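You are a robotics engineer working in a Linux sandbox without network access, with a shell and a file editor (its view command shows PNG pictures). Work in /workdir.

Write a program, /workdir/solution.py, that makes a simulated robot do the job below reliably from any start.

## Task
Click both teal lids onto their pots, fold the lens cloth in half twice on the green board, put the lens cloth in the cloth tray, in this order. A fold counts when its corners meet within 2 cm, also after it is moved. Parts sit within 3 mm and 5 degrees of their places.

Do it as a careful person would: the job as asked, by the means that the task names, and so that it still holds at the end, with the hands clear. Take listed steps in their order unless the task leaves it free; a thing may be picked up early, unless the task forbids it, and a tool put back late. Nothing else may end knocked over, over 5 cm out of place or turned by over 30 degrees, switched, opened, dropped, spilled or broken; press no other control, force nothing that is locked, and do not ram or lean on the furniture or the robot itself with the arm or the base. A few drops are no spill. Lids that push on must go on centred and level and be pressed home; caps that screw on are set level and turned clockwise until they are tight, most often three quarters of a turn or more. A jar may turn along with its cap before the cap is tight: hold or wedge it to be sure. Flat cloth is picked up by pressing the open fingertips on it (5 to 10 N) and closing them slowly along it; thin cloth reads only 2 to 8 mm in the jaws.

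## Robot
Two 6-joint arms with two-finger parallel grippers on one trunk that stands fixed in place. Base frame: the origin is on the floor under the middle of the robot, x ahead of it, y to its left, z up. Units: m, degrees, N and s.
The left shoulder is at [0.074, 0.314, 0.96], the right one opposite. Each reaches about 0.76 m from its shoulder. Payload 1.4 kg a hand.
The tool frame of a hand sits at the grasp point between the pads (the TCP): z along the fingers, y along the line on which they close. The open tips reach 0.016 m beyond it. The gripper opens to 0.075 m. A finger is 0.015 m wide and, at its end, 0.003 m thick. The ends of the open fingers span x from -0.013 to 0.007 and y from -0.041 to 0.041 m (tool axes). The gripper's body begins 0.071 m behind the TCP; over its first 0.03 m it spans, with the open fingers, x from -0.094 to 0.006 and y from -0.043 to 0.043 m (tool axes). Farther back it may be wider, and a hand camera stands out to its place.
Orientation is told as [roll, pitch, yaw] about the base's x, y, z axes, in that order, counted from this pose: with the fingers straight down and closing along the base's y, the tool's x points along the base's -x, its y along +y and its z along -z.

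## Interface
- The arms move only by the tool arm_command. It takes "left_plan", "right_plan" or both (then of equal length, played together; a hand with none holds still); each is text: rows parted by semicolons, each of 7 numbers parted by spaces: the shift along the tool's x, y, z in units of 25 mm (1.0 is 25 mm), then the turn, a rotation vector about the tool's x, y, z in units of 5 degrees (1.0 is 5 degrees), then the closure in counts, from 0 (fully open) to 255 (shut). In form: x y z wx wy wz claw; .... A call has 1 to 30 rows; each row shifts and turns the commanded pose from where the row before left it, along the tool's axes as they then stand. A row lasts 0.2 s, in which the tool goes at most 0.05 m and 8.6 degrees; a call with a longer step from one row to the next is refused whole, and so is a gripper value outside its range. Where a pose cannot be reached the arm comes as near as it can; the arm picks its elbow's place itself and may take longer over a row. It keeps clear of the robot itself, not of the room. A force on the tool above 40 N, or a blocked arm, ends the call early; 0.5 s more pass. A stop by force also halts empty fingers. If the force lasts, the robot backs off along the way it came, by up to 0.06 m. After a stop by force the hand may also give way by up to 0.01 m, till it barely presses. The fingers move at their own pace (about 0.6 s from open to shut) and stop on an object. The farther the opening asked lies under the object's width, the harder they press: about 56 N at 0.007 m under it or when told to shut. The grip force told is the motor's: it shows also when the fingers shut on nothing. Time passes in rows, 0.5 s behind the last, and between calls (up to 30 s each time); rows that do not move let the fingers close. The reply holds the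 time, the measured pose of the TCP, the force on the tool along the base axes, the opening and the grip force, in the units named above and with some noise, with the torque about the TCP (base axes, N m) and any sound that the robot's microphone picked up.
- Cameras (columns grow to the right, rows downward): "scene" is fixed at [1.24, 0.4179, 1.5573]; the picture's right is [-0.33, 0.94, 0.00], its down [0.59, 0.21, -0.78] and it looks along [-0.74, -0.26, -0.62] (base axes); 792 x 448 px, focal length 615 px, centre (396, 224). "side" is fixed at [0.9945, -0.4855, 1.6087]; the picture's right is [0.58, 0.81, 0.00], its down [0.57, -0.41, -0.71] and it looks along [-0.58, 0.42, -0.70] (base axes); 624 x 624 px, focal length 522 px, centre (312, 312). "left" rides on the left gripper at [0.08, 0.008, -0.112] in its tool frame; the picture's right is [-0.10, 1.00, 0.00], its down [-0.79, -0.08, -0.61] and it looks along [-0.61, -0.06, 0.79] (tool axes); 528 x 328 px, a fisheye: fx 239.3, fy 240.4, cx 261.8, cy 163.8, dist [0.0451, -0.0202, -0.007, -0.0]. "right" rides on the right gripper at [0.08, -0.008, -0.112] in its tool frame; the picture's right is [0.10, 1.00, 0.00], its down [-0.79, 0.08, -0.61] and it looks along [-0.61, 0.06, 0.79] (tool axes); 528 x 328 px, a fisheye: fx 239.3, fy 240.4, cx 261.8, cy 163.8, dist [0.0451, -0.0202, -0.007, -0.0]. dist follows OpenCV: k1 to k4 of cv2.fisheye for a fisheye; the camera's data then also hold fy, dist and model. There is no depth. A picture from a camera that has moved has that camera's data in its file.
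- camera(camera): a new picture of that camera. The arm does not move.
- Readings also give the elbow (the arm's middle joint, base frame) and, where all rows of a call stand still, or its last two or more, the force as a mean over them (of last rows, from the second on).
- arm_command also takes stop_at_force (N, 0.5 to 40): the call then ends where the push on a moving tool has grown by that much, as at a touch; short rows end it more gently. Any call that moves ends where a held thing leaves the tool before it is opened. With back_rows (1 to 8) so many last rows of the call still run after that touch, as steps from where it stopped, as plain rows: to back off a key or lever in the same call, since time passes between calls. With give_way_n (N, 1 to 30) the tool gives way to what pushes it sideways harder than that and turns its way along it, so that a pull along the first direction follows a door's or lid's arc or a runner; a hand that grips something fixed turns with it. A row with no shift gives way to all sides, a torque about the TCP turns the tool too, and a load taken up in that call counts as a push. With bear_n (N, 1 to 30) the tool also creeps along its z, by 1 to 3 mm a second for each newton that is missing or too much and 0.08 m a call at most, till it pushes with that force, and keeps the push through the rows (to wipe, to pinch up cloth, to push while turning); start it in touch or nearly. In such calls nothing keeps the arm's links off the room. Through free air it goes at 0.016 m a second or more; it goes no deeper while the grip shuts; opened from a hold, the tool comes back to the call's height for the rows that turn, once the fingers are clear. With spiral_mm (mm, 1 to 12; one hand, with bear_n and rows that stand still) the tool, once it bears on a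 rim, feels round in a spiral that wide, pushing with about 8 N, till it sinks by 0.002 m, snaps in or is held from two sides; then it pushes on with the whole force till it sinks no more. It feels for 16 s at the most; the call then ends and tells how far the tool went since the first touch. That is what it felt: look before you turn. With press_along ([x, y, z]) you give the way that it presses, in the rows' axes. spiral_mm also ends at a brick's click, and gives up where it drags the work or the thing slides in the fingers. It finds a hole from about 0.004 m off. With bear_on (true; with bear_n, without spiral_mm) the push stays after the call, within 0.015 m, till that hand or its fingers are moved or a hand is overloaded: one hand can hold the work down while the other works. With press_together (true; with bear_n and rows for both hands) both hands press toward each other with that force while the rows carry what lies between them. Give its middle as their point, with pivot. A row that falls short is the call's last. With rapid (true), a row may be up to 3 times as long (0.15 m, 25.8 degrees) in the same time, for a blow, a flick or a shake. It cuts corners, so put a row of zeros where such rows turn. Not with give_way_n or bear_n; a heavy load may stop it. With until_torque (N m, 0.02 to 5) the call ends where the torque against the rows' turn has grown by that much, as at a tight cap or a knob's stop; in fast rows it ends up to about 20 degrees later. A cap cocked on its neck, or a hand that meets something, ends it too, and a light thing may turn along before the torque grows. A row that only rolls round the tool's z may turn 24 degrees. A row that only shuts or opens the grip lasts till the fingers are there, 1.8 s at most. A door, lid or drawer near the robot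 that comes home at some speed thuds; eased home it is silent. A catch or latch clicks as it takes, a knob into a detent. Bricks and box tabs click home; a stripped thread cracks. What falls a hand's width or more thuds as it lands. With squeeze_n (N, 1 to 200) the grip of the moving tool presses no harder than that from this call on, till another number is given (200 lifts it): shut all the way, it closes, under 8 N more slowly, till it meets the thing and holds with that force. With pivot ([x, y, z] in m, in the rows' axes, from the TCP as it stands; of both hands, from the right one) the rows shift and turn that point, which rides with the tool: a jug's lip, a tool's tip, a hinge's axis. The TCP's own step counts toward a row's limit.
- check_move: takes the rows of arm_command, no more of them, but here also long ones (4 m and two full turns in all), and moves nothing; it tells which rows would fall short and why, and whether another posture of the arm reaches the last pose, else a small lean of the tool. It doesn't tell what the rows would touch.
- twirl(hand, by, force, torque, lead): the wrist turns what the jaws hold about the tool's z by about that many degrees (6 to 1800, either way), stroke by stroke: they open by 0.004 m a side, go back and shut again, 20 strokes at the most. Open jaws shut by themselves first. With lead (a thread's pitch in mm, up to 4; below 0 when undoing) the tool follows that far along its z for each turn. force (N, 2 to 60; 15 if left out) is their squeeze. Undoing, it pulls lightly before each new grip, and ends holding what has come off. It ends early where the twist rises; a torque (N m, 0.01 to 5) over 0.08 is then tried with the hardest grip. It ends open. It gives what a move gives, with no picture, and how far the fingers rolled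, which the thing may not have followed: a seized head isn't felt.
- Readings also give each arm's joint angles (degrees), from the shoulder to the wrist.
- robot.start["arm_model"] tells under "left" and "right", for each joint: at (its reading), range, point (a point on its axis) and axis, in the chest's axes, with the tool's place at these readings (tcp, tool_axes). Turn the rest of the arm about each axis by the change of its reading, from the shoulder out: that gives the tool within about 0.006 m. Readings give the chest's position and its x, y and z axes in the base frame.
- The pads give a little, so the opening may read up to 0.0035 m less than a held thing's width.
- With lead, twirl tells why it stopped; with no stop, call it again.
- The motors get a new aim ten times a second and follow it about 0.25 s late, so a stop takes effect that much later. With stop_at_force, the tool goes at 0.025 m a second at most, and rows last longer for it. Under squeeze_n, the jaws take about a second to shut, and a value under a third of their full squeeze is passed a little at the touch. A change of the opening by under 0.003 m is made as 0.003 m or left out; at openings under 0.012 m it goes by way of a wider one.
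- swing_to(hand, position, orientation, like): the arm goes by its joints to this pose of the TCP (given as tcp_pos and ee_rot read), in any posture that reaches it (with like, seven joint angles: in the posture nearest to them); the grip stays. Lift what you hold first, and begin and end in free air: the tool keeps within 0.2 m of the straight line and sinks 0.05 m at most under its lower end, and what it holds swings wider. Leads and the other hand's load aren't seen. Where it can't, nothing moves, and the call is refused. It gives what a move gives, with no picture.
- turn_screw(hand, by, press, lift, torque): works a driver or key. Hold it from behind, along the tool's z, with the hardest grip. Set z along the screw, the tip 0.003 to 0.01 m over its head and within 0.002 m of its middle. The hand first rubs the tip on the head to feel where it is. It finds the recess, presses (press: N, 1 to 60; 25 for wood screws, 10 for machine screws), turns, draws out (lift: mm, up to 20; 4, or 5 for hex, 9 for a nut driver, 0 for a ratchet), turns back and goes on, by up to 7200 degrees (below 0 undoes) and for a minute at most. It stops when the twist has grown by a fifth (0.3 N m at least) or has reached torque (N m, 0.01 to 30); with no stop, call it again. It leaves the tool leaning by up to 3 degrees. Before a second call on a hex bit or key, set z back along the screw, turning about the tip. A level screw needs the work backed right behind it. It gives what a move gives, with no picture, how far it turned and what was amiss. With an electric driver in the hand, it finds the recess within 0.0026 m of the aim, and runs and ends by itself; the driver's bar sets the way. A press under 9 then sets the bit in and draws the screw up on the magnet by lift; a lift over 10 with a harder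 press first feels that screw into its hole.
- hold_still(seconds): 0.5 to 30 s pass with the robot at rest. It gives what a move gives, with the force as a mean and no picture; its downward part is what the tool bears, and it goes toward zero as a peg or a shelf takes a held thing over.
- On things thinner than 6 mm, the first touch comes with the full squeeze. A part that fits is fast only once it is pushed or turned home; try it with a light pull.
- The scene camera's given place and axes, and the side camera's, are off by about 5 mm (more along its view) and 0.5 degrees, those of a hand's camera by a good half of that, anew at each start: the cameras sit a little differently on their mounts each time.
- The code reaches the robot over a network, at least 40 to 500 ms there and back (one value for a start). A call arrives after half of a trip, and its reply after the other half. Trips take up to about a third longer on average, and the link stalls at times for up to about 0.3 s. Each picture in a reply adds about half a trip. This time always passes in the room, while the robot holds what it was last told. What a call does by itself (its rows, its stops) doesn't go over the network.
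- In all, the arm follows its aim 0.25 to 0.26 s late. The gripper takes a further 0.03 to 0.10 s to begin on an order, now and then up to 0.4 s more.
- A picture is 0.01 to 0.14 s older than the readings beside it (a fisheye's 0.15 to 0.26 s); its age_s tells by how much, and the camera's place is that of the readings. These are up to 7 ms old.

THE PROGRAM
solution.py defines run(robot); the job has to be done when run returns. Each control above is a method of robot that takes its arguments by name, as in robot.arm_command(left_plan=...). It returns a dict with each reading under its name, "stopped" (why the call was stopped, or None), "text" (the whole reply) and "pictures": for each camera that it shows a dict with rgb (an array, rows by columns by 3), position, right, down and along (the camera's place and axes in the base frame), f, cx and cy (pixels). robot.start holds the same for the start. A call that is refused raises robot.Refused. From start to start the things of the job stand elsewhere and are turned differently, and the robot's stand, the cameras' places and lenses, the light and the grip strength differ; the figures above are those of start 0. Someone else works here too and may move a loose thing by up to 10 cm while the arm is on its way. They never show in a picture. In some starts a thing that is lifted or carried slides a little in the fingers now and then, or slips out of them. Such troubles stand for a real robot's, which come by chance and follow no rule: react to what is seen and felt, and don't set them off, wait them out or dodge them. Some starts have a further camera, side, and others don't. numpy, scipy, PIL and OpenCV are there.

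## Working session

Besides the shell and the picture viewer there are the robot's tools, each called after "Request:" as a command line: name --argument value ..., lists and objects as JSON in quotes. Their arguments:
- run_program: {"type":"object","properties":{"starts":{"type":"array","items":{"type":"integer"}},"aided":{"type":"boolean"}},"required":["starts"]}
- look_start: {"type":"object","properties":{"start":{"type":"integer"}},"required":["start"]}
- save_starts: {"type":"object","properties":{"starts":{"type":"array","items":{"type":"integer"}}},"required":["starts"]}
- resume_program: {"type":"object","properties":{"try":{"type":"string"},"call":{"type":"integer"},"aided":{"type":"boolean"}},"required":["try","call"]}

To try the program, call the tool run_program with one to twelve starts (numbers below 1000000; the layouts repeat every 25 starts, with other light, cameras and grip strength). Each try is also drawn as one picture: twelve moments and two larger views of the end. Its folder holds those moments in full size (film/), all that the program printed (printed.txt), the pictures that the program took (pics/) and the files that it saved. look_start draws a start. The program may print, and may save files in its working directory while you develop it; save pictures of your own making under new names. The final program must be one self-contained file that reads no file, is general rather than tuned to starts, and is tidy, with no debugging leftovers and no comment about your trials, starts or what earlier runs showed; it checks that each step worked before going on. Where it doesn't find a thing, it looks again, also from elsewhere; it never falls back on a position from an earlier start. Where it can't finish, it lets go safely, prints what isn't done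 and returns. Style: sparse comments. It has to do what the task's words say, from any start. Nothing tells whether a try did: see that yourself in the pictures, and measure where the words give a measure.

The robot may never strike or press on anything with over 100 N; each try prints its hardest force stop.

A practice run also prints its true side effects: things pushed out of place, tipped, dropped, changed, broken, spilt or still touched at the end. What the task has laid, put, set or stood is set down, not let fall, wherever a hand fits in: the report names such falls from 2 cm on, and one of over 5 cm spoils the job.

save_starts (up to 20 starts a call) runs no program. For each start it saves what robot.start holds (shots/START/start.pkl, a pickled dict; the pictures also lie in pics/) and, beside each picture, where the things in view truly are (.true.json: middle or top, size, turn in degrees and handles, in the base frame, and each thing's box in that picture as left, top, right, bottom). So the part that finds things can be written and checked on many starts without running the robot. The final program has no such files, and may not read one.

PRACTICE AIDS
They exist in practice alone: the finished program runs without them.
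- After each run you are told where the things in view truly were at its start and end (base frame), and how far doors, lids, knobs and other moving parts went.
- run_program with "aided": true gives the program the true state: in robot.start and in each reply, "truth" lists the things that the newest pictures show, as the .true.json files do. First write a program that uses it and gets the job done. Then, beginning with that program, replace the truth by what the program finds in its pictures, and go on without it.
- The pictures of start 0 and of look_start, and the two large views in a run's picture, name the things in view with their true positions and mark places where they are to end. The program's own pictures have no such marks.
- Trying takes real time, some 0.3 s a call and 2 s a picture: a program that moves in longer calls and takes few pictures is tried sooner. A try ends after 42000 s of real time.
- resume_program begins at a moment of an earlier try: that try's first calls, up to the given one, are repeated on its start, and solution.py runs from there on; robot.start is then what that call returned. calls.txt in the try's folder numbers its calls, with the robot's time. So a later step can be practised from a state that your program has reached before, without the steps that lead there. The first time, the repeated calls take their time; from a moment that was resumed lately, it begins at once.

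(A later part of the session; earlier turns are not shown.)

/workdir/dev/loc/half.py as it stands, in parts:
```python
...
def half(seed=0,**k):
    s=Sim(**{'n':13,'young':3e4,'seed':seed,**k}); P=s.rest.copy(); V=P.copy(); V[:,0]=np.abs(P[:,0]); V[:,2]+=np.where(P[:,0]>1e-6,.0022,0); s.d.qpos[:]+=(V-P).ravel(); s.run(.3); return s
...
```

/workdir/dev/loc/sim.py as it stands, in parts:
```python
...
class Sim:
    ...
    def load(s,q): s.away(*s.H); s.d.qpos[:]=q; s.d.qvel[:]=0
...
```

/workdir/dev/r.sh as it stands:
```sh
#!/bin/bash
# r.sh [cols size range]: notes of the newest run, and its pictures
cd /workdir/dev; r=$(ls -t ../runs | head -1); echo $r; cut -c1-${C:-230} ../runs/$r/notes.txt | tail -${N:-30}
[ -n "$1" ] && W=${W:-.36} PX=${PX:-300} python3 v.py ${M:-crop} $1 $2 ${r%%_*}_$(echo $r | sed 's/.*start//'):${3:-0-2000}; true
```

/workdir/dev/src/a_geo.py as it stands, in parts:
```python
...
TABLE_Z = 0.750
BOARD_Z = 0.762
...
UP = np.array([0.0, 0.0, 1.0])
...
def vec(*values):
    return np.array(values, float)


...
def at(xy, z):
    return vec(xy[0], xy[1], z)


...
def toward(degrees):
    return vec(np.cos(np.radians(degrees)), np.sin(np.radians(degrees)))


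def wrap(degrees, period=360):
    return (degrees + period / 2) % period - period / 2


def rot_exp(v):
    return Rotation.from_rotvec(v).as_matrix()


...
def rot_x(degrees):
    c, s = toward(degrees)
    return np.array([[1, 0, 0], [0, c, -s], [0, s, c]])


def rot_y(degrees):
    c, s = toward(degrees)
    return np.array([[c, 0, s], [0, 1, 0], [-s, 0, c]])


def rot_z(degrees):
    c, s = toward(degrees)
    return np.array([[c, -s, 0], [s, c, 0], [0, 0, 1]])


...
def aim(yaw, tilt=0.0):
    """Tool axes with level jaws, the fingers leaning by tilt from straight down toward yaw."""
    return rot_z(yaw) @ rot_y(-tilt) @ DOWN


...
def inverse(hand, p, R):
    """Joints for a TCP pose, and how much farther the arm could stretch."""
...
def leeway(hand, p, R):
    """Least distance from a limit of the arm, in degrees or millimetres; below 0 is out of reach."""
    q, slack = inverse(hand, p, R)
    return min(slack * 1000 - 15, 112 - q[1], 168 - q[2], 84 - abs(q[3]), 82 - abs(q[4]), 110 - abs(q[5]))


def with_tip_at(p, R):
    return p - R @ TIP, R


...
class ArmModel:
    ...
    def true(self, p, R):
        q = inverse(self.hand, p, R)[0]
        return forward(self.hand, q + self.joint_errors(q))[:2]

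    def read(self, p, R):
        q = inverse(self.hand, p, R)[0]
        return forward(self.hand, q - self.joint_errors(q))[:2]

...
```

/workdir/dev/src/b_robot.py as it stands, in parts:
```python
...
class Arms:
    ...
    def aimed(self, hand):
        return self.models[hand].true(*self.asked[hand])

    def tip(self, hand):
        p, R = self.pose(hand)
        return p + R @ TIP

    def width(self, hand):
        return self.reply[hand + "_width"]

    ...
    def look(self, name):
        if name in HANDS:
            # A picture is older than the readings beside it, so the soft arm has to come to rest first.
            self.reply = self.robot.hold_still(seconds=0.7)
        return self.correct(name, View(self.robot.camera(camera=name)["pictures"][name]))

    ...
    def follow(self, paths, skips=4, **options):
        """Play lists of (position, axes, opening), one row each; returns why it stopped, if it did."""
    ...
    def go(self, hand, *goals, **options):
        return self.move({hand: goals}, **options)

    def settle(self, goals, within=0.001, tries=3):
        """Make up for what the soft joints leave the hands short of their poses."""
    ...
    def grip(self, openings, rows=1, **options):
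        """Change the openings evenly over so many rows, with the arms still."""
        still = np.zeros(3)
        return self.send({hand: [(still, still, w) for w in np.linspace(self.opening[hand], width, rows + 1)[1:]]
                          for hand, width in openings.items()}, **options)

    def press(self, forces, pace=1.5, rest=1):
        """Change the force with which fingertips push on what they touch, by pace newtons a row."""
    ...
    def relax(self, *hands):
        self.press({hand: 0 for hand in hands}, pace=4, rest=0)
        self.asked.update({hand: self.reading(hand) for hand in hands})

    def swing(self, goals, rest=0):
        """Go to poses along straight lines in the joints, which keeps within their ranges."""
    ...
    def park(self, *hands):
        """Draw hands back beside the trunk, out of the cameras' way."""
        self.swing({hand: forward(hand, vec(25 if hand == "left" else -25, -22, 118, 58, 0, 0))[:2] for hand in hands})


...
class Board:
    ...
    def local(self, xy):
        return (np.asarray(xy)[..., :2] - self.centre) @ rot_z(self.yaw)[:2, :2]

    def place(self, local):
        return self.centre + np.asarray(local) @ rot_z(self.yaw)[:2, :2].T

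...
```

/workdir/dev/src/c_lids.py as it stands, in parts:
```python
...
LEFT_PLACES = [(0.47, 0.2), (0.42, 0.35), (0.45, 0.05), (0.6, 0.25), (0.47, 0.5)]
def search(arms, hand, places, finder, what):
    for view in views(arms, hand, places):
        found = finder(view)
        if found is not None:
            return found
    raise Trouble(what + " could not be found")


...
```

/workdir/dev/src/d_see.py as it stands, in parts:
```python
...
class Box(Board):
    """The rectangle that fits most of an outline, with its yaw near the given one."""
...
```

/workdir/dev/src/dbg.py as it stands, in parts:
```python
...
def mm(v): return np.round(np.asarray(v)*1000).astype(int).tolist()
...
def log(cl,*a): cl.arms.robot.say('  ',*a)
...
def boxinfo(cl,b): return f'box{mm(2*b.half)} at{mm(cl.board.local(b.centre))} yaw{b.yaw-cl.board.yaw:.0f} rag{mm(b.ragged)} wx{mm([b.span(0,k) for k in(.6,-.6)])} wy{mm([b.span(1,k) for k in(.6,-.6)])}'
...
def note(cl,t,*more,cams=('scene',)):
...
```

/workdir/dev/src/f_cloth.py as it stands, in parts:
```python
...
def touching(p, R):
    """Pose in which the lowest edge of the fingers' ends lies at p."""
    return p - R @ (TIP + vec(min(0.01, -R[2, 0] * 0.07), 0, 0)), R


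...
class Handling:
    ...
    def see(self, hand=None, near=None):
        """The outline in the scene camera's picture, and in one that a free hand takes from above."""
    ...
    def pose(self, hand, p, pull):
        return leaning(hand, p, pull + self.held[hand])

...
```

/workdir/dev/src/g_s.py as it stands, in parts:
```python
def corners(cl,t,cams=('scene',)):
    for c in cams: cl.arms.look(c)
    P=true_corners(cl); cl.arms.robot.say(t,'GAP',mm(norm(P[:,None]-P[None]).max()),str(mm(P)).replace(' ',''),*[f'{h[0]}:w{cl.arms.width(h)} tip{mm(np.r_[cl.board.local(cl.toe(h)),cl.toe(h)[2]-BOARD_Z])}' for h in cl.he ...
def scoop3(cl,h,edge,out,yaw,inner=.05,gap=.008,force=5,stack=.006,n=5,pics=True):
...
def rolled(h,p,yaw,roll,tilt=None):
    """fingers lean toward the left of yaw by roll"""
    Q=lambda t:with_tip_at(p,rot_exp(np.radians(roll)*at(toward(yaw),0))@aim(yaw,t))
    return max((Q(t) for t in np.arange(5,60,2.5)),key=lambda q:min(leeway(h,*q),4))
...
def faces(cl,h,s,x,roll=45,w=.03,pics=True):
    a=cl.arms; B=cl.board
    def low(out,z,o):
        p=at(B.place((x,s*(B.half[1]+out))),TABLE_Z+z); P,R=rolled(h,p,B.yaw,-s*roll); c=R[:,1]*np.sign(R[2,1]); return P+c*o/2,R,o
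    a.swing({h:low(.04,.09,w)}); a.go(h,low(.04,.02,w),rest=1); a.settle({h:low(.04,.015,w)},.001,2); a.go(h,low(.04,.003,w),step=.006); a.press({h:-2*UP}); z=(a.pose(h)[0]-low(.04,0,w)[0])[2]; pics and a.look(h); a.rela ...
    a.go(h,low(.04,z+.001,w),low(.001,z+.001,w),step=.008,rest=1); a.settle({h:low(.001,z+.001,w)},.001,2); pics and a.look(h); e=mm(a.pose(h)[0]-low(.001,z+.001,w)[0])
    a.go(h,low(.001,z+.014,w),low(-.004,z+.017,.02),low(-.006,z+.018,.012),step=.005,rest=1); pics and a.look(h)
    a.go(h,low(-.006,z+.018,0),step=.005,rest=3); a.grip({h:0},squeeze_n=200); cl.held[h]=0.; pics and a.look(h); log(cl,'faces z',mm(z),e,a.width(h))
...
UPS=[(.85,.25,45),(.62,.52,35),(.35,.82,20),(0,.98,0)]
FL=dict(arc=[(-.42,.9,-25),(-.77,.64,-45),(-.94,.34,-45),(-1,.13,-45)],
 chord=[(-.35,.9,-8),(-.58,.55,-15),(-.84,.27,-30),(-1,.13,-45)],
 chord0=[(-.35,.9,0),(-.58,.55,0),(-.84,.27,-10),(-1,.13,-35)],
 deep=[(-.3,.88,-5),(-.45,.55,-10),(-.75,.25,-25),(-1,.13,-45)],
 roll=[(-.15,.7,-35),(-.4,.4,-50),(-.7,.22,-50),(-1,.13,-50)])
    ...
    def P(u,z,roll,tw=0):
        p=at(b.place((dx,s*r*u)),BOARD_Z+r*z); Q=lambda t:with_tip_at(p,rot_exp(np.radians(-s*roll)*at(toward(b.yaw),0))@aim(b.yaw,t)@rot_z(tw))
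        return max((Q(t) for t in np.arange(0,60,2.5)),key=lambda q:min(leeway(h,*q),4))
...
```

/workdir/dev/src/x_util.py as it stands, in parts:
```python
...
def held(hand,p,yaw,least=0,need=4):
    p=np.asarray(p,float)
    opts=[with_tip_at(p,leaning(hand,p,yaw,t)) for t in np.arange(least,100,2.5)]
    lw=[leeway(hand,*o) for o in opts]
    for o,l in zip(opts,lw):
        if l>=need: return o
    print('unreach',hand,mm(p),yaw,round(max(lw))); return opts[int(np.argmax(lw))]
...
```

```bash
cd /workdir/dev; ./r.sh 4 340
```

```text
124_start24
[5] t555 laid GAP 60 [[-22,549,9],[-38,604,-5],[-41,603,-7],[-36,605,-8]] l:w0.0042 tip[-80, 578, 13]
[8] t558 ajar GAP 37 [[-17,582,18],[-26,606,-6],[-31,607,-6],[-27,606,-7]] l:w0.0202 tip[-82, 590, 11]
[12] t562 open GAP 30 [[-16,592,14],[-25,610,-6],[-30,610,-6],[-27,609,-7]] l:w0.0749 tip[-84, 606, 10]
[15] t567 done GAP 30 [[-16,593,14],[-25,610,-6],[-30,611,-6],[-27,610,-7]]
[19] t572 quarter box[156, 184] at[-101, 560] yaw-5 rag8 wx[148, 160] wy[181, 189] GAP 30 rel[[9,-13],[-1,4],[-6,5],[-3,4]] open 0.25 top 29
```

View /workdir/dev/s1.png

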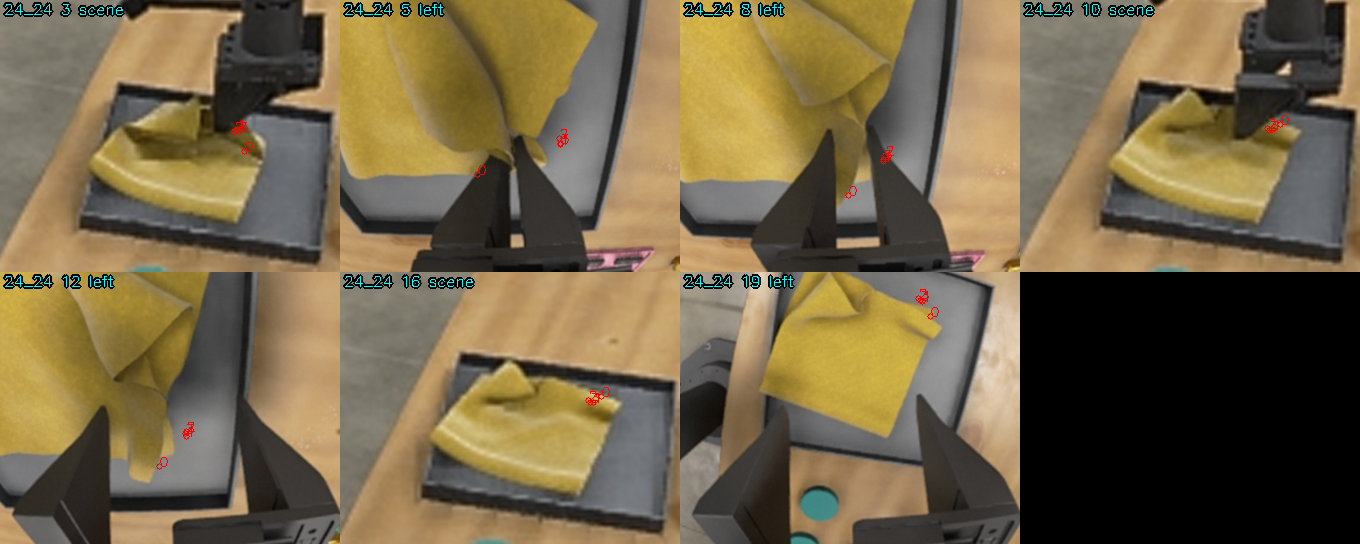

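```bash
cd /workdir/dev; cat >> src/g_s.py <<'EOF'
def drag(cl,h='left',along=.045,inner=.04,over=.011,rise=.012,**k):
    a=cl.arms; B=cl.board
    b=Box(cl.see(h).rim,B.yaw); note(cl,'quarter',boxinfo(cl,b))
    scoop3(cl,h,b.place((-b.half[0],along)),b.yaw+180,b.yaw-90,inner,pics=False,force=9,stack=.002,**k); corners(cl,'scooped',('scene',h))
    O=at(toward(B.yaw+90),0); X=at(toward(B.yaw),0); D=B.half[1]+over-B.local(b.place((0,b.half[1])))[1]
    for i in range(3):
        p,R=a.aimed(h); a.go(h,(p+(rise*UP if i==0 else 0)+.1*D*O,R),(p+(rise*UP if i==0 else 0)+D*O,R),step=.012,rest=2)
        b=Box(cl.see().rim,B.yaw); corners(cl,'dragged '+boxinfo(cl,b),()); D=B.half[1]+over-B.local(b.place((0,-b.half[1])))[1]-.16
        if D<.003: break
    p,R=a.aimed(h); a.follow({h:[(p-X*w/2,R,w) for w in np.linspace(.01,.05,6)]}); del cl.held[h]; corners(cl,'open',('scene',h))
    p,R=a.aimed(h); a.go(h,(p+.07*UP,R),step=.02); a.park(h); b=Box(cl.see(h).rim,B.yaw); note(cl,'quarter',boxinfo(cl,b)); corners(cl,'done',()); return b
def lay2(cl,h,T,along,roll=40,z=.012,run=.2,L=.16,top=.22):
    a=cl.arms; yaw=T.yaw; O=at(toward(yaw+90),0); P=lambda p,r=0:rolled(h,p,yaw,-r); here=a.tip(h); Y=at(toward(cl.board.yaw+90),0)
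    a.go(h,*[rolled(h,here+dz*UP-dy*Y,cl.board.yaw,-r) for dz,dy,r in((.03,0,40),(.09,.02,25),(.16,.06,10),(top,.07,0))],step=.025,rest=2); corners(cl,'hang')
    end=at(T.place((along,.07)),T.floor+z); start=at(end-run*O,T.floor+L+.02)
    a.go(h,P(at(start,BOARD_Z+top)),P(start),step=.03,rest=2); a.settle({h:P(start)},.002)
    a.go(h,*[P(start+(end-start)*t,roll*t) for t in(.25,.5,.75,1)],step=.025,rest=2); corners(cl,'laid',('scene',h))
    a.grip({h:.014},3); del cl.held[h]; p,R=a.aimed(h); corners(cl,'open',(h,))
    a.go(h,(p-.03*R[:,2],R),step=.01); a.go(h,(p-.03*R[:,2]+.06*UP,R,.04),step=.02); a.park(h); corners(cl,'done',()); b=Box(cl.see(h).rim,yaw); note(cl,'quarter',boxinfo(cl,b))
def p2(cl,h='left',dx=.02):
    tray=search(cl.arms,h,LEFT_PLACES[::-1],find_tray,'tray'); b=drag(cl); B=cl.board
    faces(cl,h,1,B.local(b.place((dx,b.half[1])))[0]); lay2(cl,h,tray,dx)
EOF
./x 'p2(cl)' g_s.py
```

```text
built
```

Request:
resume_program --try "108_start24" --call 251 --aided true

```text
start 24: the program ran to its end; ended at 587 s after 75 calls; force stops 0; side effects: none; picture: runs/125_start24/film.png
truly, at the start (base frame, m): lens pad holder middle [0.57, 0.094, 0.774], turned 37.0 degrees; teal lid middle [0.449, 0.153, 0.756], turned -80.0 degrees; teal lid middle [0.442, 0.064, 0.756], turned -69.0 degrees; lens cloth middle [0.465, -0.514, 0.769], its own corners [[0.581, -0.49, 0.755], [0.527, -0.573, 0.752], [0.473, -0.557, 0.779], [0.388, -0.417, 0.751]], 30% lying open; green board top [0.526, -0.183, 0.762], turned -90.0 degrees; cloth tray top [0.461, 0.348, 0.754], turned -83.0 degrees; cloth tray middle [0.461, 0.348, 0.76], turned -83.0 degrees; green board middle [0.526, -0.183, 0.756], turned -90.0 degrees; memory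 chip middle [0.654, 0.494, 0.757], turned -90.0 degrees; microchip middle [0.654, 0.546, 0.757], turned -90.0 degrees
truly, at the end (base frame, m): lens pad holder middle [0.649, 0.079, 0.774], turned 41.0 degrees; teal lid middle [0.449, 0.153, 0.756], turned -80.0 degrees; teal lid middle [0.442, 0.064, 0.756], turned -69.0 degrees; lens cloth middle [0.475, -0.09, 0.767], its own corners [[0.568, -0.048, 0.764], [0.566, -0.039, 0.764], [0.565, -0.036, 0.763], [0.556, -0.046, 0.763]], 24% lying open; green board top [0.526, -0.184, 0.762], turned -90.0 degrees; cloth tray top [0.461, 0.348, 0.754], turned -83.0 degrees; green board middle [0.526, -0.184, 0.756], turned -90.0 degrees
```

```bash
cd /workdir/dev; ./r.sh 6 260 5-200
```

```text
125_start24
[6] t488 quarter box[161, 163] at[-54, 44] yaw-0 rag2 wx[162, 162] wy[166, 160] GAP 6 rel[[0,-3],[-2,2],[2,3],[1,-1]] open 0.25 top 32
[20] t511    scoop [[0,-10,12],(0,12,0.0406),(1,12,0.0325),(1,12,0.0254),(1,13,0.0182),(1,13,0.0124),(2,13,0.0042),(0.0036,5.6)]
[23] t513 scooped GAP 6 [[25,115,4],[23,120,3],[25,121,2],[25,117,1]] l:w0.0036 tip[-96, 85, 10]
[25] t515 dragged box[152, 160] at[-50, 100] yaw-26 rag11 wx[132, 163] wy[161, 147] GAP 12 [[38,139,3],[37,147,3],[37,148,2],[29,139,1]] l:w0.0025 tip[-90, 150, 10]
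[29] t519 open GAP 13 [[41,137,2],[39,146,2],[38,148,1],[29,139,1]]
[35] t532 quarter box[153, 162] at[-53, 96] yaw-19 rag8 wx[151, 159] wy[167, 149] GAP 13 rel[[4,-6],[2,3],[1,6],[-8,-3]] open 0.24 top 27
[35] t532 done GAP 13 [[41,136,2],[39,145,2],[38,148,1],[29,139,1]]
[56] t557    faces z 7 [3, 1, 0] 0.0
[58] t561 hang GAP 13 [[41,136,2],[39,145,2],[38,148,1],[29,138,1]] l:w0.0 tip[-17, 98, 223]
[65] t571 laid GAP 13 [[41,136,2],[39,145,2],[38,148,1],[29,138,1]] l:w0.0 tip[-63, 610, 3]
[68] t575 open GAP 13 [[41,136,2],[39,145,2],[38,148,1],[29,138,1]]
[70] t577 STOP out of reach in row 4 (row 4: joint 4 at its end (1 is at the shoulder); short by 0.009 m  [0.04]
[71] t580 done GAP 13 [[41,136,2],[39,145,2],[38,148,1],[29,138,1]]
[75] t587 quarter box[153, 161] at[-53, 94] yaw-19 rag8 wx[150, 160] wy[166, 148] GAP 13 rel[[4,-6],[2,3],[1,6],[-8,-4]] open 0.24 top 27
```

View /workdir/dev/s1.png

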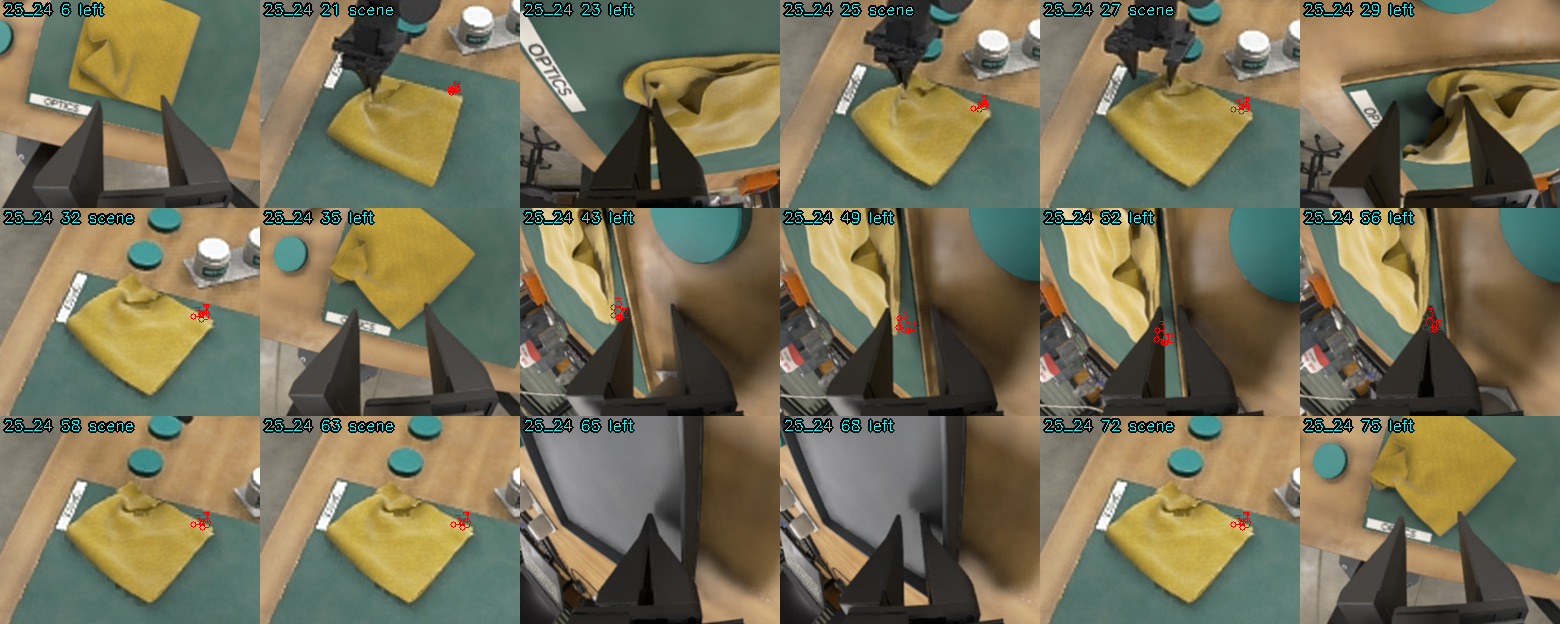

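```bash
cd /workdir/dev; cat >> src/g_s.py <<'EOF'
def rol(h,p,yaw,roll,tilt=5):
    Q=lambda t:with_tip_at(p,rot_exp(np.radians(roll)*at(toward(yaw),0))@aim(yaw,t))
    return max((Q(t) for t in np.arange(tilt,60,2.5)),key=lambda q:min(leeway(h,*q),4))
def faces2(cl,x,tilt=5,roll=45,w=.03,rise=.014,pics=True):
    a=cl.arms; B=cl.board; h='right'
    def low(out,z,o):
        p=at(B.place((x,-(B.half[1]+out))),TABLE_Z+z); P,R=rol(h,p,B.yaw,roll,tilt); c=R[:,1]*np.sign(R[2,1]); return touching(p+c*o/2,R)+(o,)
    a.swing({h:low(.04,.09,w)}); a.go(h,low(.04,.02,w),rest=1); a.settle({h:low(.04,.015,w)},.001,2); a.go(h,low(.04,.003,w),step=.006); a.press({h:-2*UP}); z=(a.pose(h)[0]-low(.04,0,w)[0])[2]; pics and a.look(h); a.relax(h)
    a.go(h,low(.04,z+.001,w),low(.001,z+.001,w),step=.008,rest=1); a.settle({h:low(0,z+.001,w)},.001,2); pics and a.look(h); e=mm(a.pose(h)[0]-low(.001,z+.001,w)[0])
    a.go(h,low(0,z+rise,w),low(-.004,z+rise+.003,.6*w+.002),low(-.006,z+rise+.004,.012),step=.005,rest=1); pics and a.look(h)
    a.go(h,low(-.006,z+rise+.004,0),step=.005,rest=3); a.grip({h:0},squeeze_n=200); cl.held[h]=0.; pics and a.look(h); log(cl,'faces z',mm(z),e,a.width(h))
def flip5(cl,dx=0,over=.011,path='chord'):
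    a=cl.arms; B=cl.board; h='right'
    b=Box(cl.see(h).rim,B.yaw); note(cl,'half',boxinfo(cl,b)); E=B.local(b.place((dx,-b.half[1]))); log(cl,'overhang',mm(-E[1]-B.half[1]))
    faces2(cl,E[0],pics=False); dx,r=b.local(a.tip(h)); r=-r; Y=at(toward(b.yaw+90),0)
    left=b.place((0,b.half[1])); tip=at(a.tip(h),BOARD_Z+.02); D=B.local(left)[1]-(-B.half[1]-over+.16)
    for d in (D-.015,None):
        if d is None: d=B.local(left)[1]-(-B.half[1]-over+.16)
        tip=tip-d*Y; a.go(h,rol(h,tip,b.yaw,45),step=.02,rest=1); a.settle({h:rol(h,tip,b.yaw,45)},.002,1); s=cl.see(); P=b.local(s.rim); e=P[(np.abs(P[:,0])<.06)&(P[:,1]>P[:,1].max()-.02)]; left=b.place(np.median(e,0)*(0,1)); corners(cl,f'pulled {mm(B.local(left))} x{mm([P[P[:,1]>e[:,1].min()-.03,0].min(),P[P[:,1]>e[:,1].min()-.03,0].max()])}',())
    b=Board(left-b.half[1]*Y[:2],b.yaw)
    P=lambda u,z,roll:rol(h,at(b.place((dx,-r*u)),BOARD_Z+r*z),b.yaw,roll,0); q=FL[path]
    a.go(h,*[P(*k) for k in UPS],step=.02,rest=1); corners(cl,'top'); a.go(h,*[P(*k) for k in q[:2]],step=.02,rest=1); corners(cl,'over'); a.go(h,*[P(*k) for k in q[2:]],step=.02,rest=1); corners(cl,'laid')
    a.grip({h:.012},3); del cl.held[h]; p,R=a.aimed(h)
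    a.go(h,(p-.03*R[:,2],R),step=.01); a.go(h,(p-.03*R[:,2]+.06*UP,R,.04),step=.02); a.park(h); corners(cl,'done'); b=Box(cl.see(h).rim,B.yaw); note(cl,'quarter',boxinfo(cl,b)); return b
def take2(cl,b,dx=-.03,tilt=45):
    a=cl.arms; B=cl.board; h='right'; E=B.local(b.place((dx,-b.half[1]))); log(cl,'overhang',mm(-E[1]-B.half[1]))
    faces2(cl,E[0],tilt,w=.045); here=a.tip(h); Y=at(toward(B.yaw+90),0)
    a.go(h,*[rol(h,here+dz*UP+dy*Y,B.yaw,r,tilt) for dz,dy,r in((.03,0,40),(.09,.02,25),(.16,.06,10),(.2,.07,0))],step=.025,rest=2); corners(cl,'hang',('scene','side') if 'side' in a.fixed else ('scene',))
EOF
./x 'take2(cl,flip5(cl))' g_s.py
```

```text
built
```

Request:
resume_program --try "105_start24" --call 199 --aided true

```text
start 24: the program ran to its end; ended at 465 s after 64 calls; force stops 0; side effects: optics cloth is still touched; picture: runs/126_start24/film.png
truly, at the start (base frame, m): lens pad holder middle [0.57, 0.094, 0.774], turned 37.0 degrees; teal lid middle [0.449, 0.153, 0.756], turned -80.0 degrees; teal lid middle [0.442, 0.064, 0.756], turned -69.0 degrees; lens cloth middle [0.465, -0.514, 0.769], its own corners [[0.581, -0.49, 0.755], [0.527, -0.573, 0.752], [0.473, -0.557, 0.779], [0.388, -0.417, 0.751]], 30% lying open; green board top [0.526, -0.183, 0.762], turned -90.0 degrees; cloth tray top [0.461, 0.348, 0.754], turned -83.0 degrees; cloth tray middle [0.461, 0.348, 0.76], turned -83.0 degrees; green board middle [0.526, -0.183, 0.756], turned -90.0 degrees; memory chip middle [0.654, 0.494, 0.757], turned -90.0 degrees; microchip middle [0.654, 0.546, 0.757], turned -90.0 degrees
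truly, at the end (base frame, m): lens pad holder middle [0.57, 0.094, 0.774], turned 37.0 degrees; teal lid middle [0.449, 0.153, 0.756], turned -80.0 degrees; teal lid middle [0.442, 0.064, 0.756], turned -69.0 degrees; lens cloth middle [0.464, -0.297, 0.897], its own corners [[0.511, -0.292, 0.825], [0.506, -0.3, 0.822], [0.514, -0.31, 0.795], [0.491, -0.329, 0.799]], 8% lying open; green board top [0.526, -0.183, 0.762], turned -90.0 degrees; cloth tray top [0.461, 0.348, 0.754], turned -83.0 degrees; green board middle [0.526, -0.183, 0.756], turned -90.0 degrees; cloth tray middle [0.461, 0.348, 0.76], turned -83.0 degrees; relay middle [0.649, -0.496, 0.765], turned -82.0 degrees; bottle cap middle [0.798, -0.412, 0.971], turned -125.0 degrees; relay middle [0.685, -0.491, 0.765], turned -82.0 degrees; terminal block middle [0.657, -0.538, 0.76], turned -82.0 degrees; water bottle middle [0.798, -0.412, 0.864], turned -125.0 degrees; open parts tray middle [0.675, -0.535, 0.767], turned -82.0 degrees; terminal block middle [0.689, -0.533, 0.76], turned -82.0 degrees; capacitor middle [0.664, -0.579, 0.77], turned -82.0 degrees
```

```bash
cd /workdir/dev; ./r.sh 5 300 5-200
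```

```text
126_start24
[4] t388 half box[159, 316] at[-57, -32] yaw-2 rag4 wx[160, 163] wy[320, 311] pairs [-1, -4, -2] [-1, -8, 0] span 316 open 0.5 top 10
[4] t388    overhang 10
[16] t406    faces z 5 [0, 2, 0] 0.002
[19] t409 pulled [-56, -4] x[-63, 98] GAP 313 [[7,-326,40],[11,-322,36],[42,-17,4],[41,-19,2]] r:w0.002 tip[-73, -306, 18]
[22] t412 pulled [-57, -35] x[-59, 102] GAP 311 [[1,-354,46],[5,-351,43],[46,-50,4],[44,-51,2]] r:w0.002 tip[-74, -333, 16]
[24] t415 top GAP 188 [[11,-178,136],[12,-175,132],[46,-50,4],[44,-51,2]] r:w0.002 tip[-70, -195, 131]
[26] t417 over GAP 98 [[12,-98,81],[13,-100,71],[45,-50,4],[44,-51,2]] r:w0.002 tip[-65, -116, 82]
[28] t420 laid GAP 35 [[12,-42,8],[16,-61,7],[46,-50,3],[45,-51,2]] r:w0.002 tip[-65, -57, 17]
[31] t424 STOP out of reach in row 1 (row 1: joint 4 at its end (1 is at the shoulder); short by 0.008 m  [0.0403]
[32] t425 STOP out of reach in row 1 (row 1: joint 4 at its end (1 is at the shoulder); short by 0.021 m  [0.0403]
[33] t426 STOP out of reach in row 1 (row 1: joint 4 at its end (1 is at the shoulder); short by 0.013 m  [0.0403]
[34] t427 STOP out of reach in row 1 (row 1: joint 4 at its end (1 is at the shoulder); short by 0.033 m  [0.0403]
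[36] t429 done GAP 31 [[18,-45,4],[18,-62,5],[46,-50,4],[45,-51,2]]
[40] t435 quarter box[171, 154] at[-50, -113] yaw-6 rag6 wx[179, 167] wy[150, 155] GAP 31 rel[[-14,7],[-14,-10],[14,2],[13,1]] open 0.28 top 17
[40] t435    overhang 6
[61] t461    faces z 3 [1, 1, -1] 0.0042
[64] t464 hang GAP 50 [[-15,-111,63],[-19,-118,60],[-13,-130,33],[-36,-148,37]] r:w0.0042 tip[-90, -104, 203]
```

View /workdir/dev/s1.png

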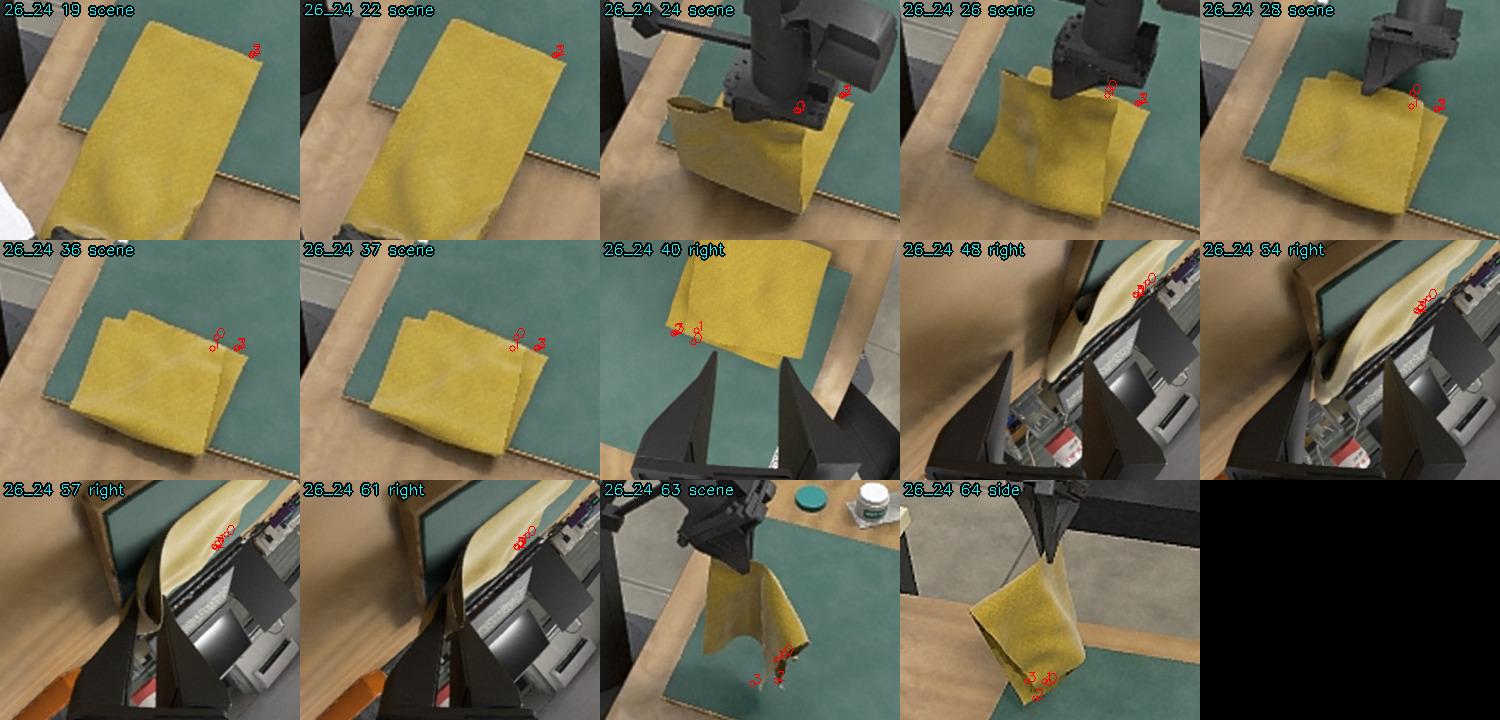

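```bash
cd /workdir/dev; cat >> src/g_s.py <<'EOF'
def endbox(cl):
    B=cl.board; rim=cl.see().rim; b=Box(rim[B.local(rim)[:,1]>-B.half[1]+.02],B.yaw); return b,b.place((0,b.half[1]))
def flip6(cl,dx=0,over=.012,path='chord'):
    a=cl.arms; B=cl.board; h='right'
    b=Box(cl.see(h).rim,B.yaw); note(cl,'half',boxinfo(cl,b)); E=B.local(b.place((dx,-b.half[1]))); log(cl,'overhang',mm(-E[1]-B.half[1]))
    faces2(cl,E[0],pics=False); dx,r=b.local(a.tip(h)); r=-r; L=b.half[1]; Y=at(toward(B.yaw+90),0); log(cl,'dx r',mm([dx,r]))
    left=b.place((0,L)); tip=at(a.tip(h),BOARD_Z+.02)
    for short in (.015,0):
        tip=tip-(B.local(left)[1]+B.half[1]+over-.16-short)*Y; a.go(h,rol(h,tip,B.yaw,45),step=.02,rest=1); a.settle({h:rol(h,tip,B.yaw,45)},.002,1); b,left=endbox(cl); corners(cl,f'pulled {mm(B.local(left))} yaw{b.yaw-B.yaw:.0f} w{mm(2*b.half[0])}',())
    b=Board(left-L*toward(b.yaw+90),b.yaw); log(cl,'tip in strip',mm(b.local(a.tip(h))))
    P=lambda u,z,roll:rol(h,at(b.place((dx,-r*u)),BOARD_Z+r*z),b.yaw,roll,0); q=FL[path]
    a.go(h,*[P(*k) for k in UPS],step=.02,rest=1); corners(cl,'top'); a.go(h,*[P(*k) for k in q[:2]],step=.02,rest=1); corners(cl,'over'); a.go(h,*[P(*k) for k in q[2:]],step=.02,rest=1); corners(cl,'laid',('scene',h)); log(cl,'tip in strip',mm(b.local(a.tip(h))))
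    a.grip({h:.012},3); del cl.held[h]; p,R=a.aimed(h)
    a.go(h,(p-.03*R[:,2],R),step=.01); a.go(h,(*rol(h,a.tip(h)+.07*UP,b.yaw,-20,10),.04),step=.02); a.park(h); corners(cl,'done'); b=Box(cl.see(h).rim,B.yaw); note(cl,'quarter',boxinfo(cl,b)); return b
def take3(cl,b,dx=0,tilt=5):
    a=cl.arms; B=cl.board; h='right'; E=B.local(b.place((dx,-b.half[1]))); log(cl,'overhang',mm(-E[1]-B.half[1]))
    faces2(cl,E[0],tilt,w=.045,pics=False); here=a.tip(h); Y=at(toward(B.yaw+90),0)
    a.go(h,*[rol(h,here+dz*UP+dy*Y,B.yaw,r,tilt) for dz,dy,r in((.03,0,40),(.09,.02,25),(.16,.06,10),(.2,.07,0))],step=.025,rest=2); corners(cl,'hang',('scene','side') if 'side' in a.fixed else ('scene',))
    a.go(h,with_tip_at(vec(.42,-.08,.98),aim(90,tilt)),step=.03,rest=3); corners(cl,'turned',('scene','side') if 'side' in a.fixed else ('scene',))
EOF
./x 'take3(cl,flip6(cl))' g_s.py
```

```text
built
```

Request:
resume_program --try "105_start24" --call 199 --aided true

```text
start 24: the program ran to its end; ended at 461 s after 60 calls; force stops 0; side effects: optics cloth is still touched; picture: runs/127_start24/film.png
truly, at the start (base frame, m): lens pad holder middle [0.57, 0.094, 0.774], turned 37.0 degrees; teal lid middle [0.449, 0.153, 0.756], turned -80.0 degrees; teal lid middle [0.442, 0.064, 0.756], turned -69.0 degrees; lens cloth middle [0.465, -0.514, 0.769], its own corners [[0.581, -0.49, 0.755], [0.527, -0.573, 0.752], [0.473, -0.557, 0.779], [0.388, -0.417, 0.751]], 30% lying open; green board top [0.526, -0.183, 0.762], turned -90.0 degrees; cloth tray top [0.461, 0.348, 0.754], turned -83.0 degrees; cloth tray middle [0.461, 0.348, 0.76], turned -83.0 degrees; green board middle [0.526, -0.183, 0.756], turned -90.0 degrees; memory chip middle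 [0.654, 0.494, 0.757], turned -90.0 degrees; microchip middle [0.654, 0.546, 0.757], turned -90.0 degrees
truly, at the end (base frame, m): lens pad holder middle [0.57, 0.094, 0.774], turned 37.0 degrees; teal lid middle [0.449, 0.153, 0.756], turned -80.0 degrees; teal lid middle [0.442, 0.064, 0.756], turned -69.0 degrees; lens cloth middle [0.411, -0.088, 0.912], its own corners [[0.418, -0.014, 0.844], [0.422, -0.023, 0.837], [0.429, -0.015, 0.837], [0.444, -0.023, 0.84]], 6% lying open; green board top [0.526, -0.183, 0.762], turned -90.0 degrees; cloth tray top [0.461, 0.348, 0.754], turned -83.0 degrees; green board middle [0.526, -0.183, 0.756], turned -90.0 degrees; cloth tray middle [0.461, 0.348, 0.76], turned -83.0 degrees
```

```bash
cd /workdir/dev; ./r.sh 5 300 23-200
```

```text
127_start24
[4] t388 half box[159, 316] at[-57, -32] yaw-2 rag4 wx[160, 163] wy[320, 311] pairs [-1, -4, -2] [-1, -8, 0] span 316 open 0.5 top 10
[4] t388    overhang 10
[16] t406    faces z 5 [1, 0, 0] 0.002
[16] t406    dx r [2, 138]
[19] t409 pulled [-46, -8] yaw-2 w158 GAP 313 [[11,-327,40],[14,-324,36],[34,-17,4],[33,-19,2]] r:w0.002 tip[-70, -308, 16]
[21] t411 pulled [-42, -36] yaw-3 w158 GAP 313 [[7,-353,46],[10,-349,43],[37,-45,4],[36,-47,2]] r:w0.002 tip[-70, -334, 16]
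[21] t411    tip in strip [-2, -144]
[23] t414 top GAP 205 [[28,-201,136],[27,-187,131],[37,-45,4],[36,-47,2]] r:w0.002 tip[-58, -195, 129]
[25] t416 over GAP 93 [[25,-100,77],[24,-97,73],[37,-45,4],[36,-47,2]] r:w0.002 tip[-54, -115, 81]
[29] t420 laid GAP 17 [[29,-46,17],[30,-48,10],[37,-45,4],[36,-47,2]] r:w0.002 tip[-50, -58, 19]
[29] t420    tip in strip [4, 137]
[34] t427 done GAP 6 [[33,-48,4],[33,-48,3],[38,-45,2],[37,-47,1]]
[38] t433 quarter box[160, 158] at[-49, -115] yaw-3 rag2 wx[160, 162] wy[158, 157] GAP 6 rel[[-2,-1],[-2,-1],[3,2],[2,0]] open 0.26 top 12
[38] t433    overhang 14
[51] t452    faces z 4 [1, 3, 0] 0.0042
[54] t455 hang GAP 33 [[38,-108,82],[34,-110,76],[41,-114,76],[26,-138,78]] r:w0.0038 tip[-62, -98, 204]
[55] t458 STOP out of reach in row 12 (row 12: joint 4 at its end (1 is at the shoulder); short by 0.017  [0.0038]
[56] t459 STOP out of reach in row 1 (row 1: joint 4 at its end (1 is at the shoulder); short by 0.01 m a [0.0038]
[57] t460 STOP out of reach in row 1 (row 1: joint 4 at its end (1 is at the shoulder); short by 0.007 m  [0.0038]
[58] t461 STOP out of reach in row 1 (row 1: joint 4 at its end (1 is at the shoulder); short by 0.018 m  [0.0038]
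[60] t461 turned GAP 30 [[-110,168,82],[-105,159,75],[-100,167,75],[-81,159,78]] r:w0.0038 tip[-122, 85, 212]
```

View /workdir/dev/s1.png

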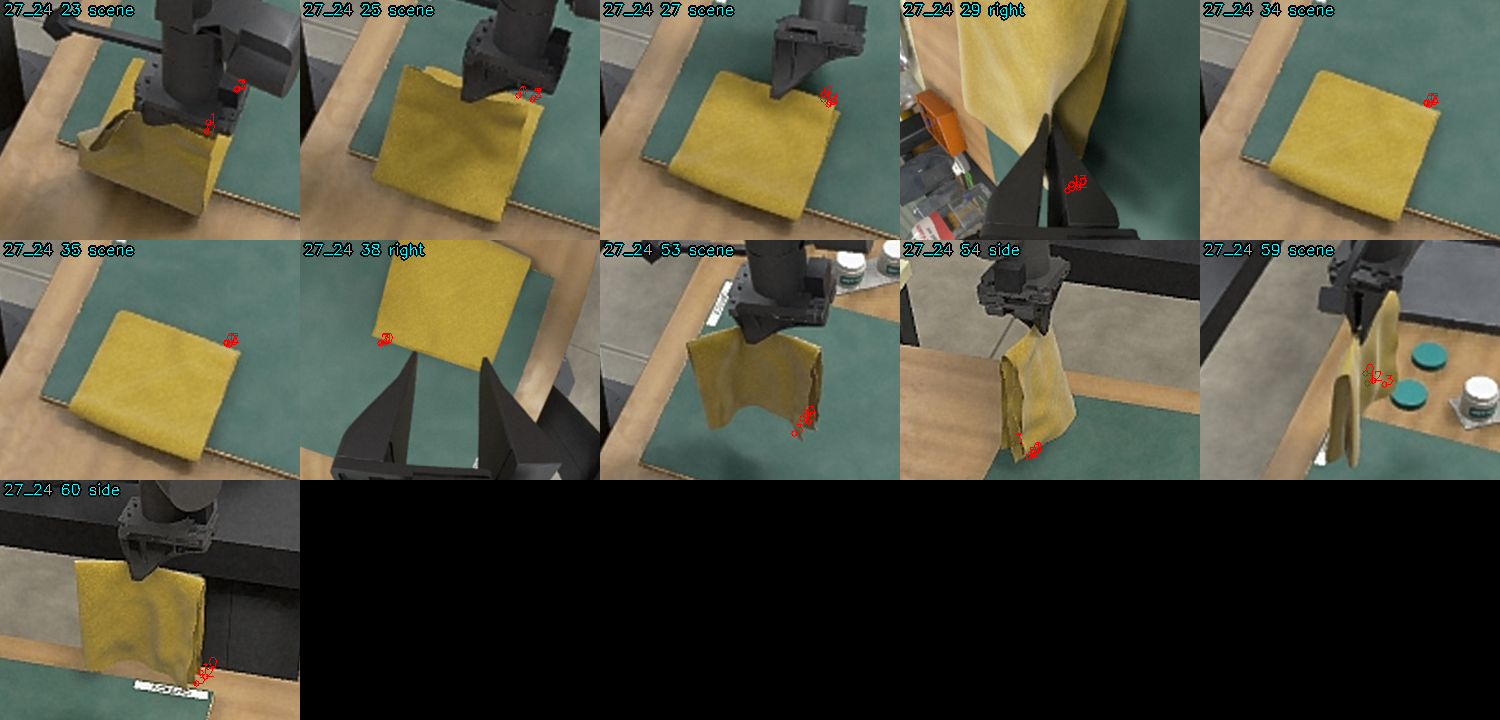

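```bash
cd /workdir/dev; cat > t52.py <<'EOF'
exec(open('dl.py').read())
import itertools
def poses(c,yaw,turn,lean,tR=20,back=0):
    # packet centre c, its plane along yaw (toward the left hand), turned in-plane so the left edge rises, leaning out of plane
    F=rot_z(yaw)@rot_x(lean)@rot_y(-turn)
    r=(c+F@vec(0,0,.062),F@aim(0,tR)); l=(c+F@vec(.062+back,0,0),F@aim(180,90))
    return with_tip_at(*r),with_tip_at(*l)
for turn in (0,45,60,75):
    out=[]
    for x,y,z,yaw in itertools.product((.36,.4,.44,.48),np.arange(-.2,.21,.05),(.94,.97,1.0),range(70,131,10)):
        m=[]
        for back in ((0,.1) if turn==0 else (0,)):
            r,l=poses(vec(x,y,z),yaw,turn,0,back=back); m+=[leeway('right',*r),leeway('left',*l)]
        out.append((round(min(m),1),x,round(y,2),z,yaw,inverse('right',*r)[0].round().tolist(),inverse('left',*l)[0].round().tolist()))
    print(turn); 
    for z in (.94,.97,1.0): print('  ',max(o for o in out if o[3]==z))
EOF
python3 t52.py; python3 - <<'EOF'
exec(open('/workdir/dev/dl.py').read())
for s in range(25):
    T=json.load(open(f'/workdir/shots/{s}/pics/000_scene.true.json'))['things']
    t=[t for t in T if t['name']=='cloth tray'][-1]; print(s,t.get('centre',t.get('top')),round(wrap(t.get('yaw',t.get('turn',0)),90)),end='; ')
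print(T[0].keys())
EOF
```

```text
0
   (np.float64(6.4), 0.36, np.float64(-0.15), 0.94, 90, [23.0, 10.0, 84.0, 78.0, 18.0, -66.0], [-19.0, 23.0, 142.0, -75.0, -71.0, 0.0])
   (np.float64(0.5), 0.36, np.float64(-0.2), 0.97, 80, [14.0, 7.0, 81.0, 83.0, 18.0, -64.0], [-24.0, 28.0, 122.0, -60.0, -76.0, 0.0])
   (np.float64(-5.0), 0.36, np.float64(-0.15), 1.0, 80, [23.0, 12.0, 67.0, 89.0, 17.0, -55.0], [-17.0, 21.0, 124.0, -55.0, -83.0, 0.0])
45
   (np.float64(28.6), 0.36, np.float64(0.05), 0.94, 90, [28.0, 5.0, 115.0, 15.0, 53.0, -39.0], [-19.0, 5.0, 101.0, 55.0, -42.0, 63.0])
   (np.float64(24.2), 0.36, np.float64(0.1), 0.97, 100, [32.0, 17.0, 93.0, 31.0, 57.0, -46.0], [-12.0, -4.0, 103.0, 60.0, -41.0, 60.0])
   (np.float64(21.5), 0.36, np.float64(-0.0), 1.0, 90, [20.0, 1.0, 104.0, 39.0, 59.0, -50.0], [-27.0, 9.0, 84.0, 62.0, -39.0, 54.0])
60
   (np.float64(16.4), 0.36, np.float64(0.05), 0.94, 90, [22.0, 7.0, 132.0, -25.0, 66.0, -23.0], [-29.0, 11.0, 87.0, 66.0, -26.0, 58.0])
   (np.float64(12.1), 0.36, np.float64(0.1), 0.97, 100, [28.0, 15.0, 113.0, -8.0, 70.0, -29.0], [-22.0, 4.0, 88.0, 71.0, -25.0, 54.0])
   (np.float64(7.5), 0.36, np.float64(0.15), 1.0, 110, [32.0, 27.0, 87.0, 16.0, 74.0, -39.0], [-14.0, -1.0, 86.0, 76.0, -24.0, 52.0])
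75
   (np.float64(7.2), 0.36, np.float64(0.2), 0.94, 110, [35.0, 49.0, 99.0, -77.0, 74.0, 18.0], [-15.0, 5.0, 91.0, 76.0, -12.0, 54.0])
   (np.float64(0.9), 0.36, np.float64(0.2), 0.97, 110, [35.0, 44.0, 99.0, -72.0, 74.0, 18.0], [-15.0, 6.0, 82.0, 83.0, -12.0, 54.0])
   (np.float64(-5.5), 0.36, np.float64(0.15), 1.0, 110, [30.0, 38.0, 106.0, -81.0, 79.0, 27.0], [-24.0, 12.0, 68.0, 89.0, -11.0, 45.0])
0 [0.45, 0.581, 0.76] 1; 1 [0.485, 0.452, 0.76] -3; 2 [0.47, 0.565, 0.76] 17; 3 [0.391, 0.478, 0.76] -3; 4 [0.385, 0.45, 0.76] -2; 5 [0.419, 0.457, 0.76] 18; 6 [0.449, 0.39, 0.76] 5; 7 [0.532, 0.411, 0.76] -8; 8 [0.478, 0.444, 0.76] 3; 9 [0.479, 0.432, 0.76] 0; 10 [0.473, 0.544, 0.76] -3; 11 [0.48, 0.358, 0.76] -6; 12 [0.45, 0.444, 0.76] -2; 13 [0.495, 0.399, 0.76] 4; 14 [0.445, 0.468, 0.76] -3; 15 [0.52, 0.414, 0.76] -2; 16 [0.413, 0.415, 0.76] 11; 17 [0.539, 0.358, 0.76] 4; 18 [0.491, 0.513, 0.76] 3; 19 [0.413, 0.402, 0.76] 10; 20 [0.465, 0.473, 0.76] 6; 21 [0.546, 0.337, 0.76] -2; 22 [0.468, 0.408, 0.76] 4; 23 [0.4, 0.384, 0.76] 1; 24 [0.461, 0.348, 0.76] 7; dict_keys(['name', 'centre', 'size', 'yaw', 'tilt', 'foot_top_z', 'box'])
```

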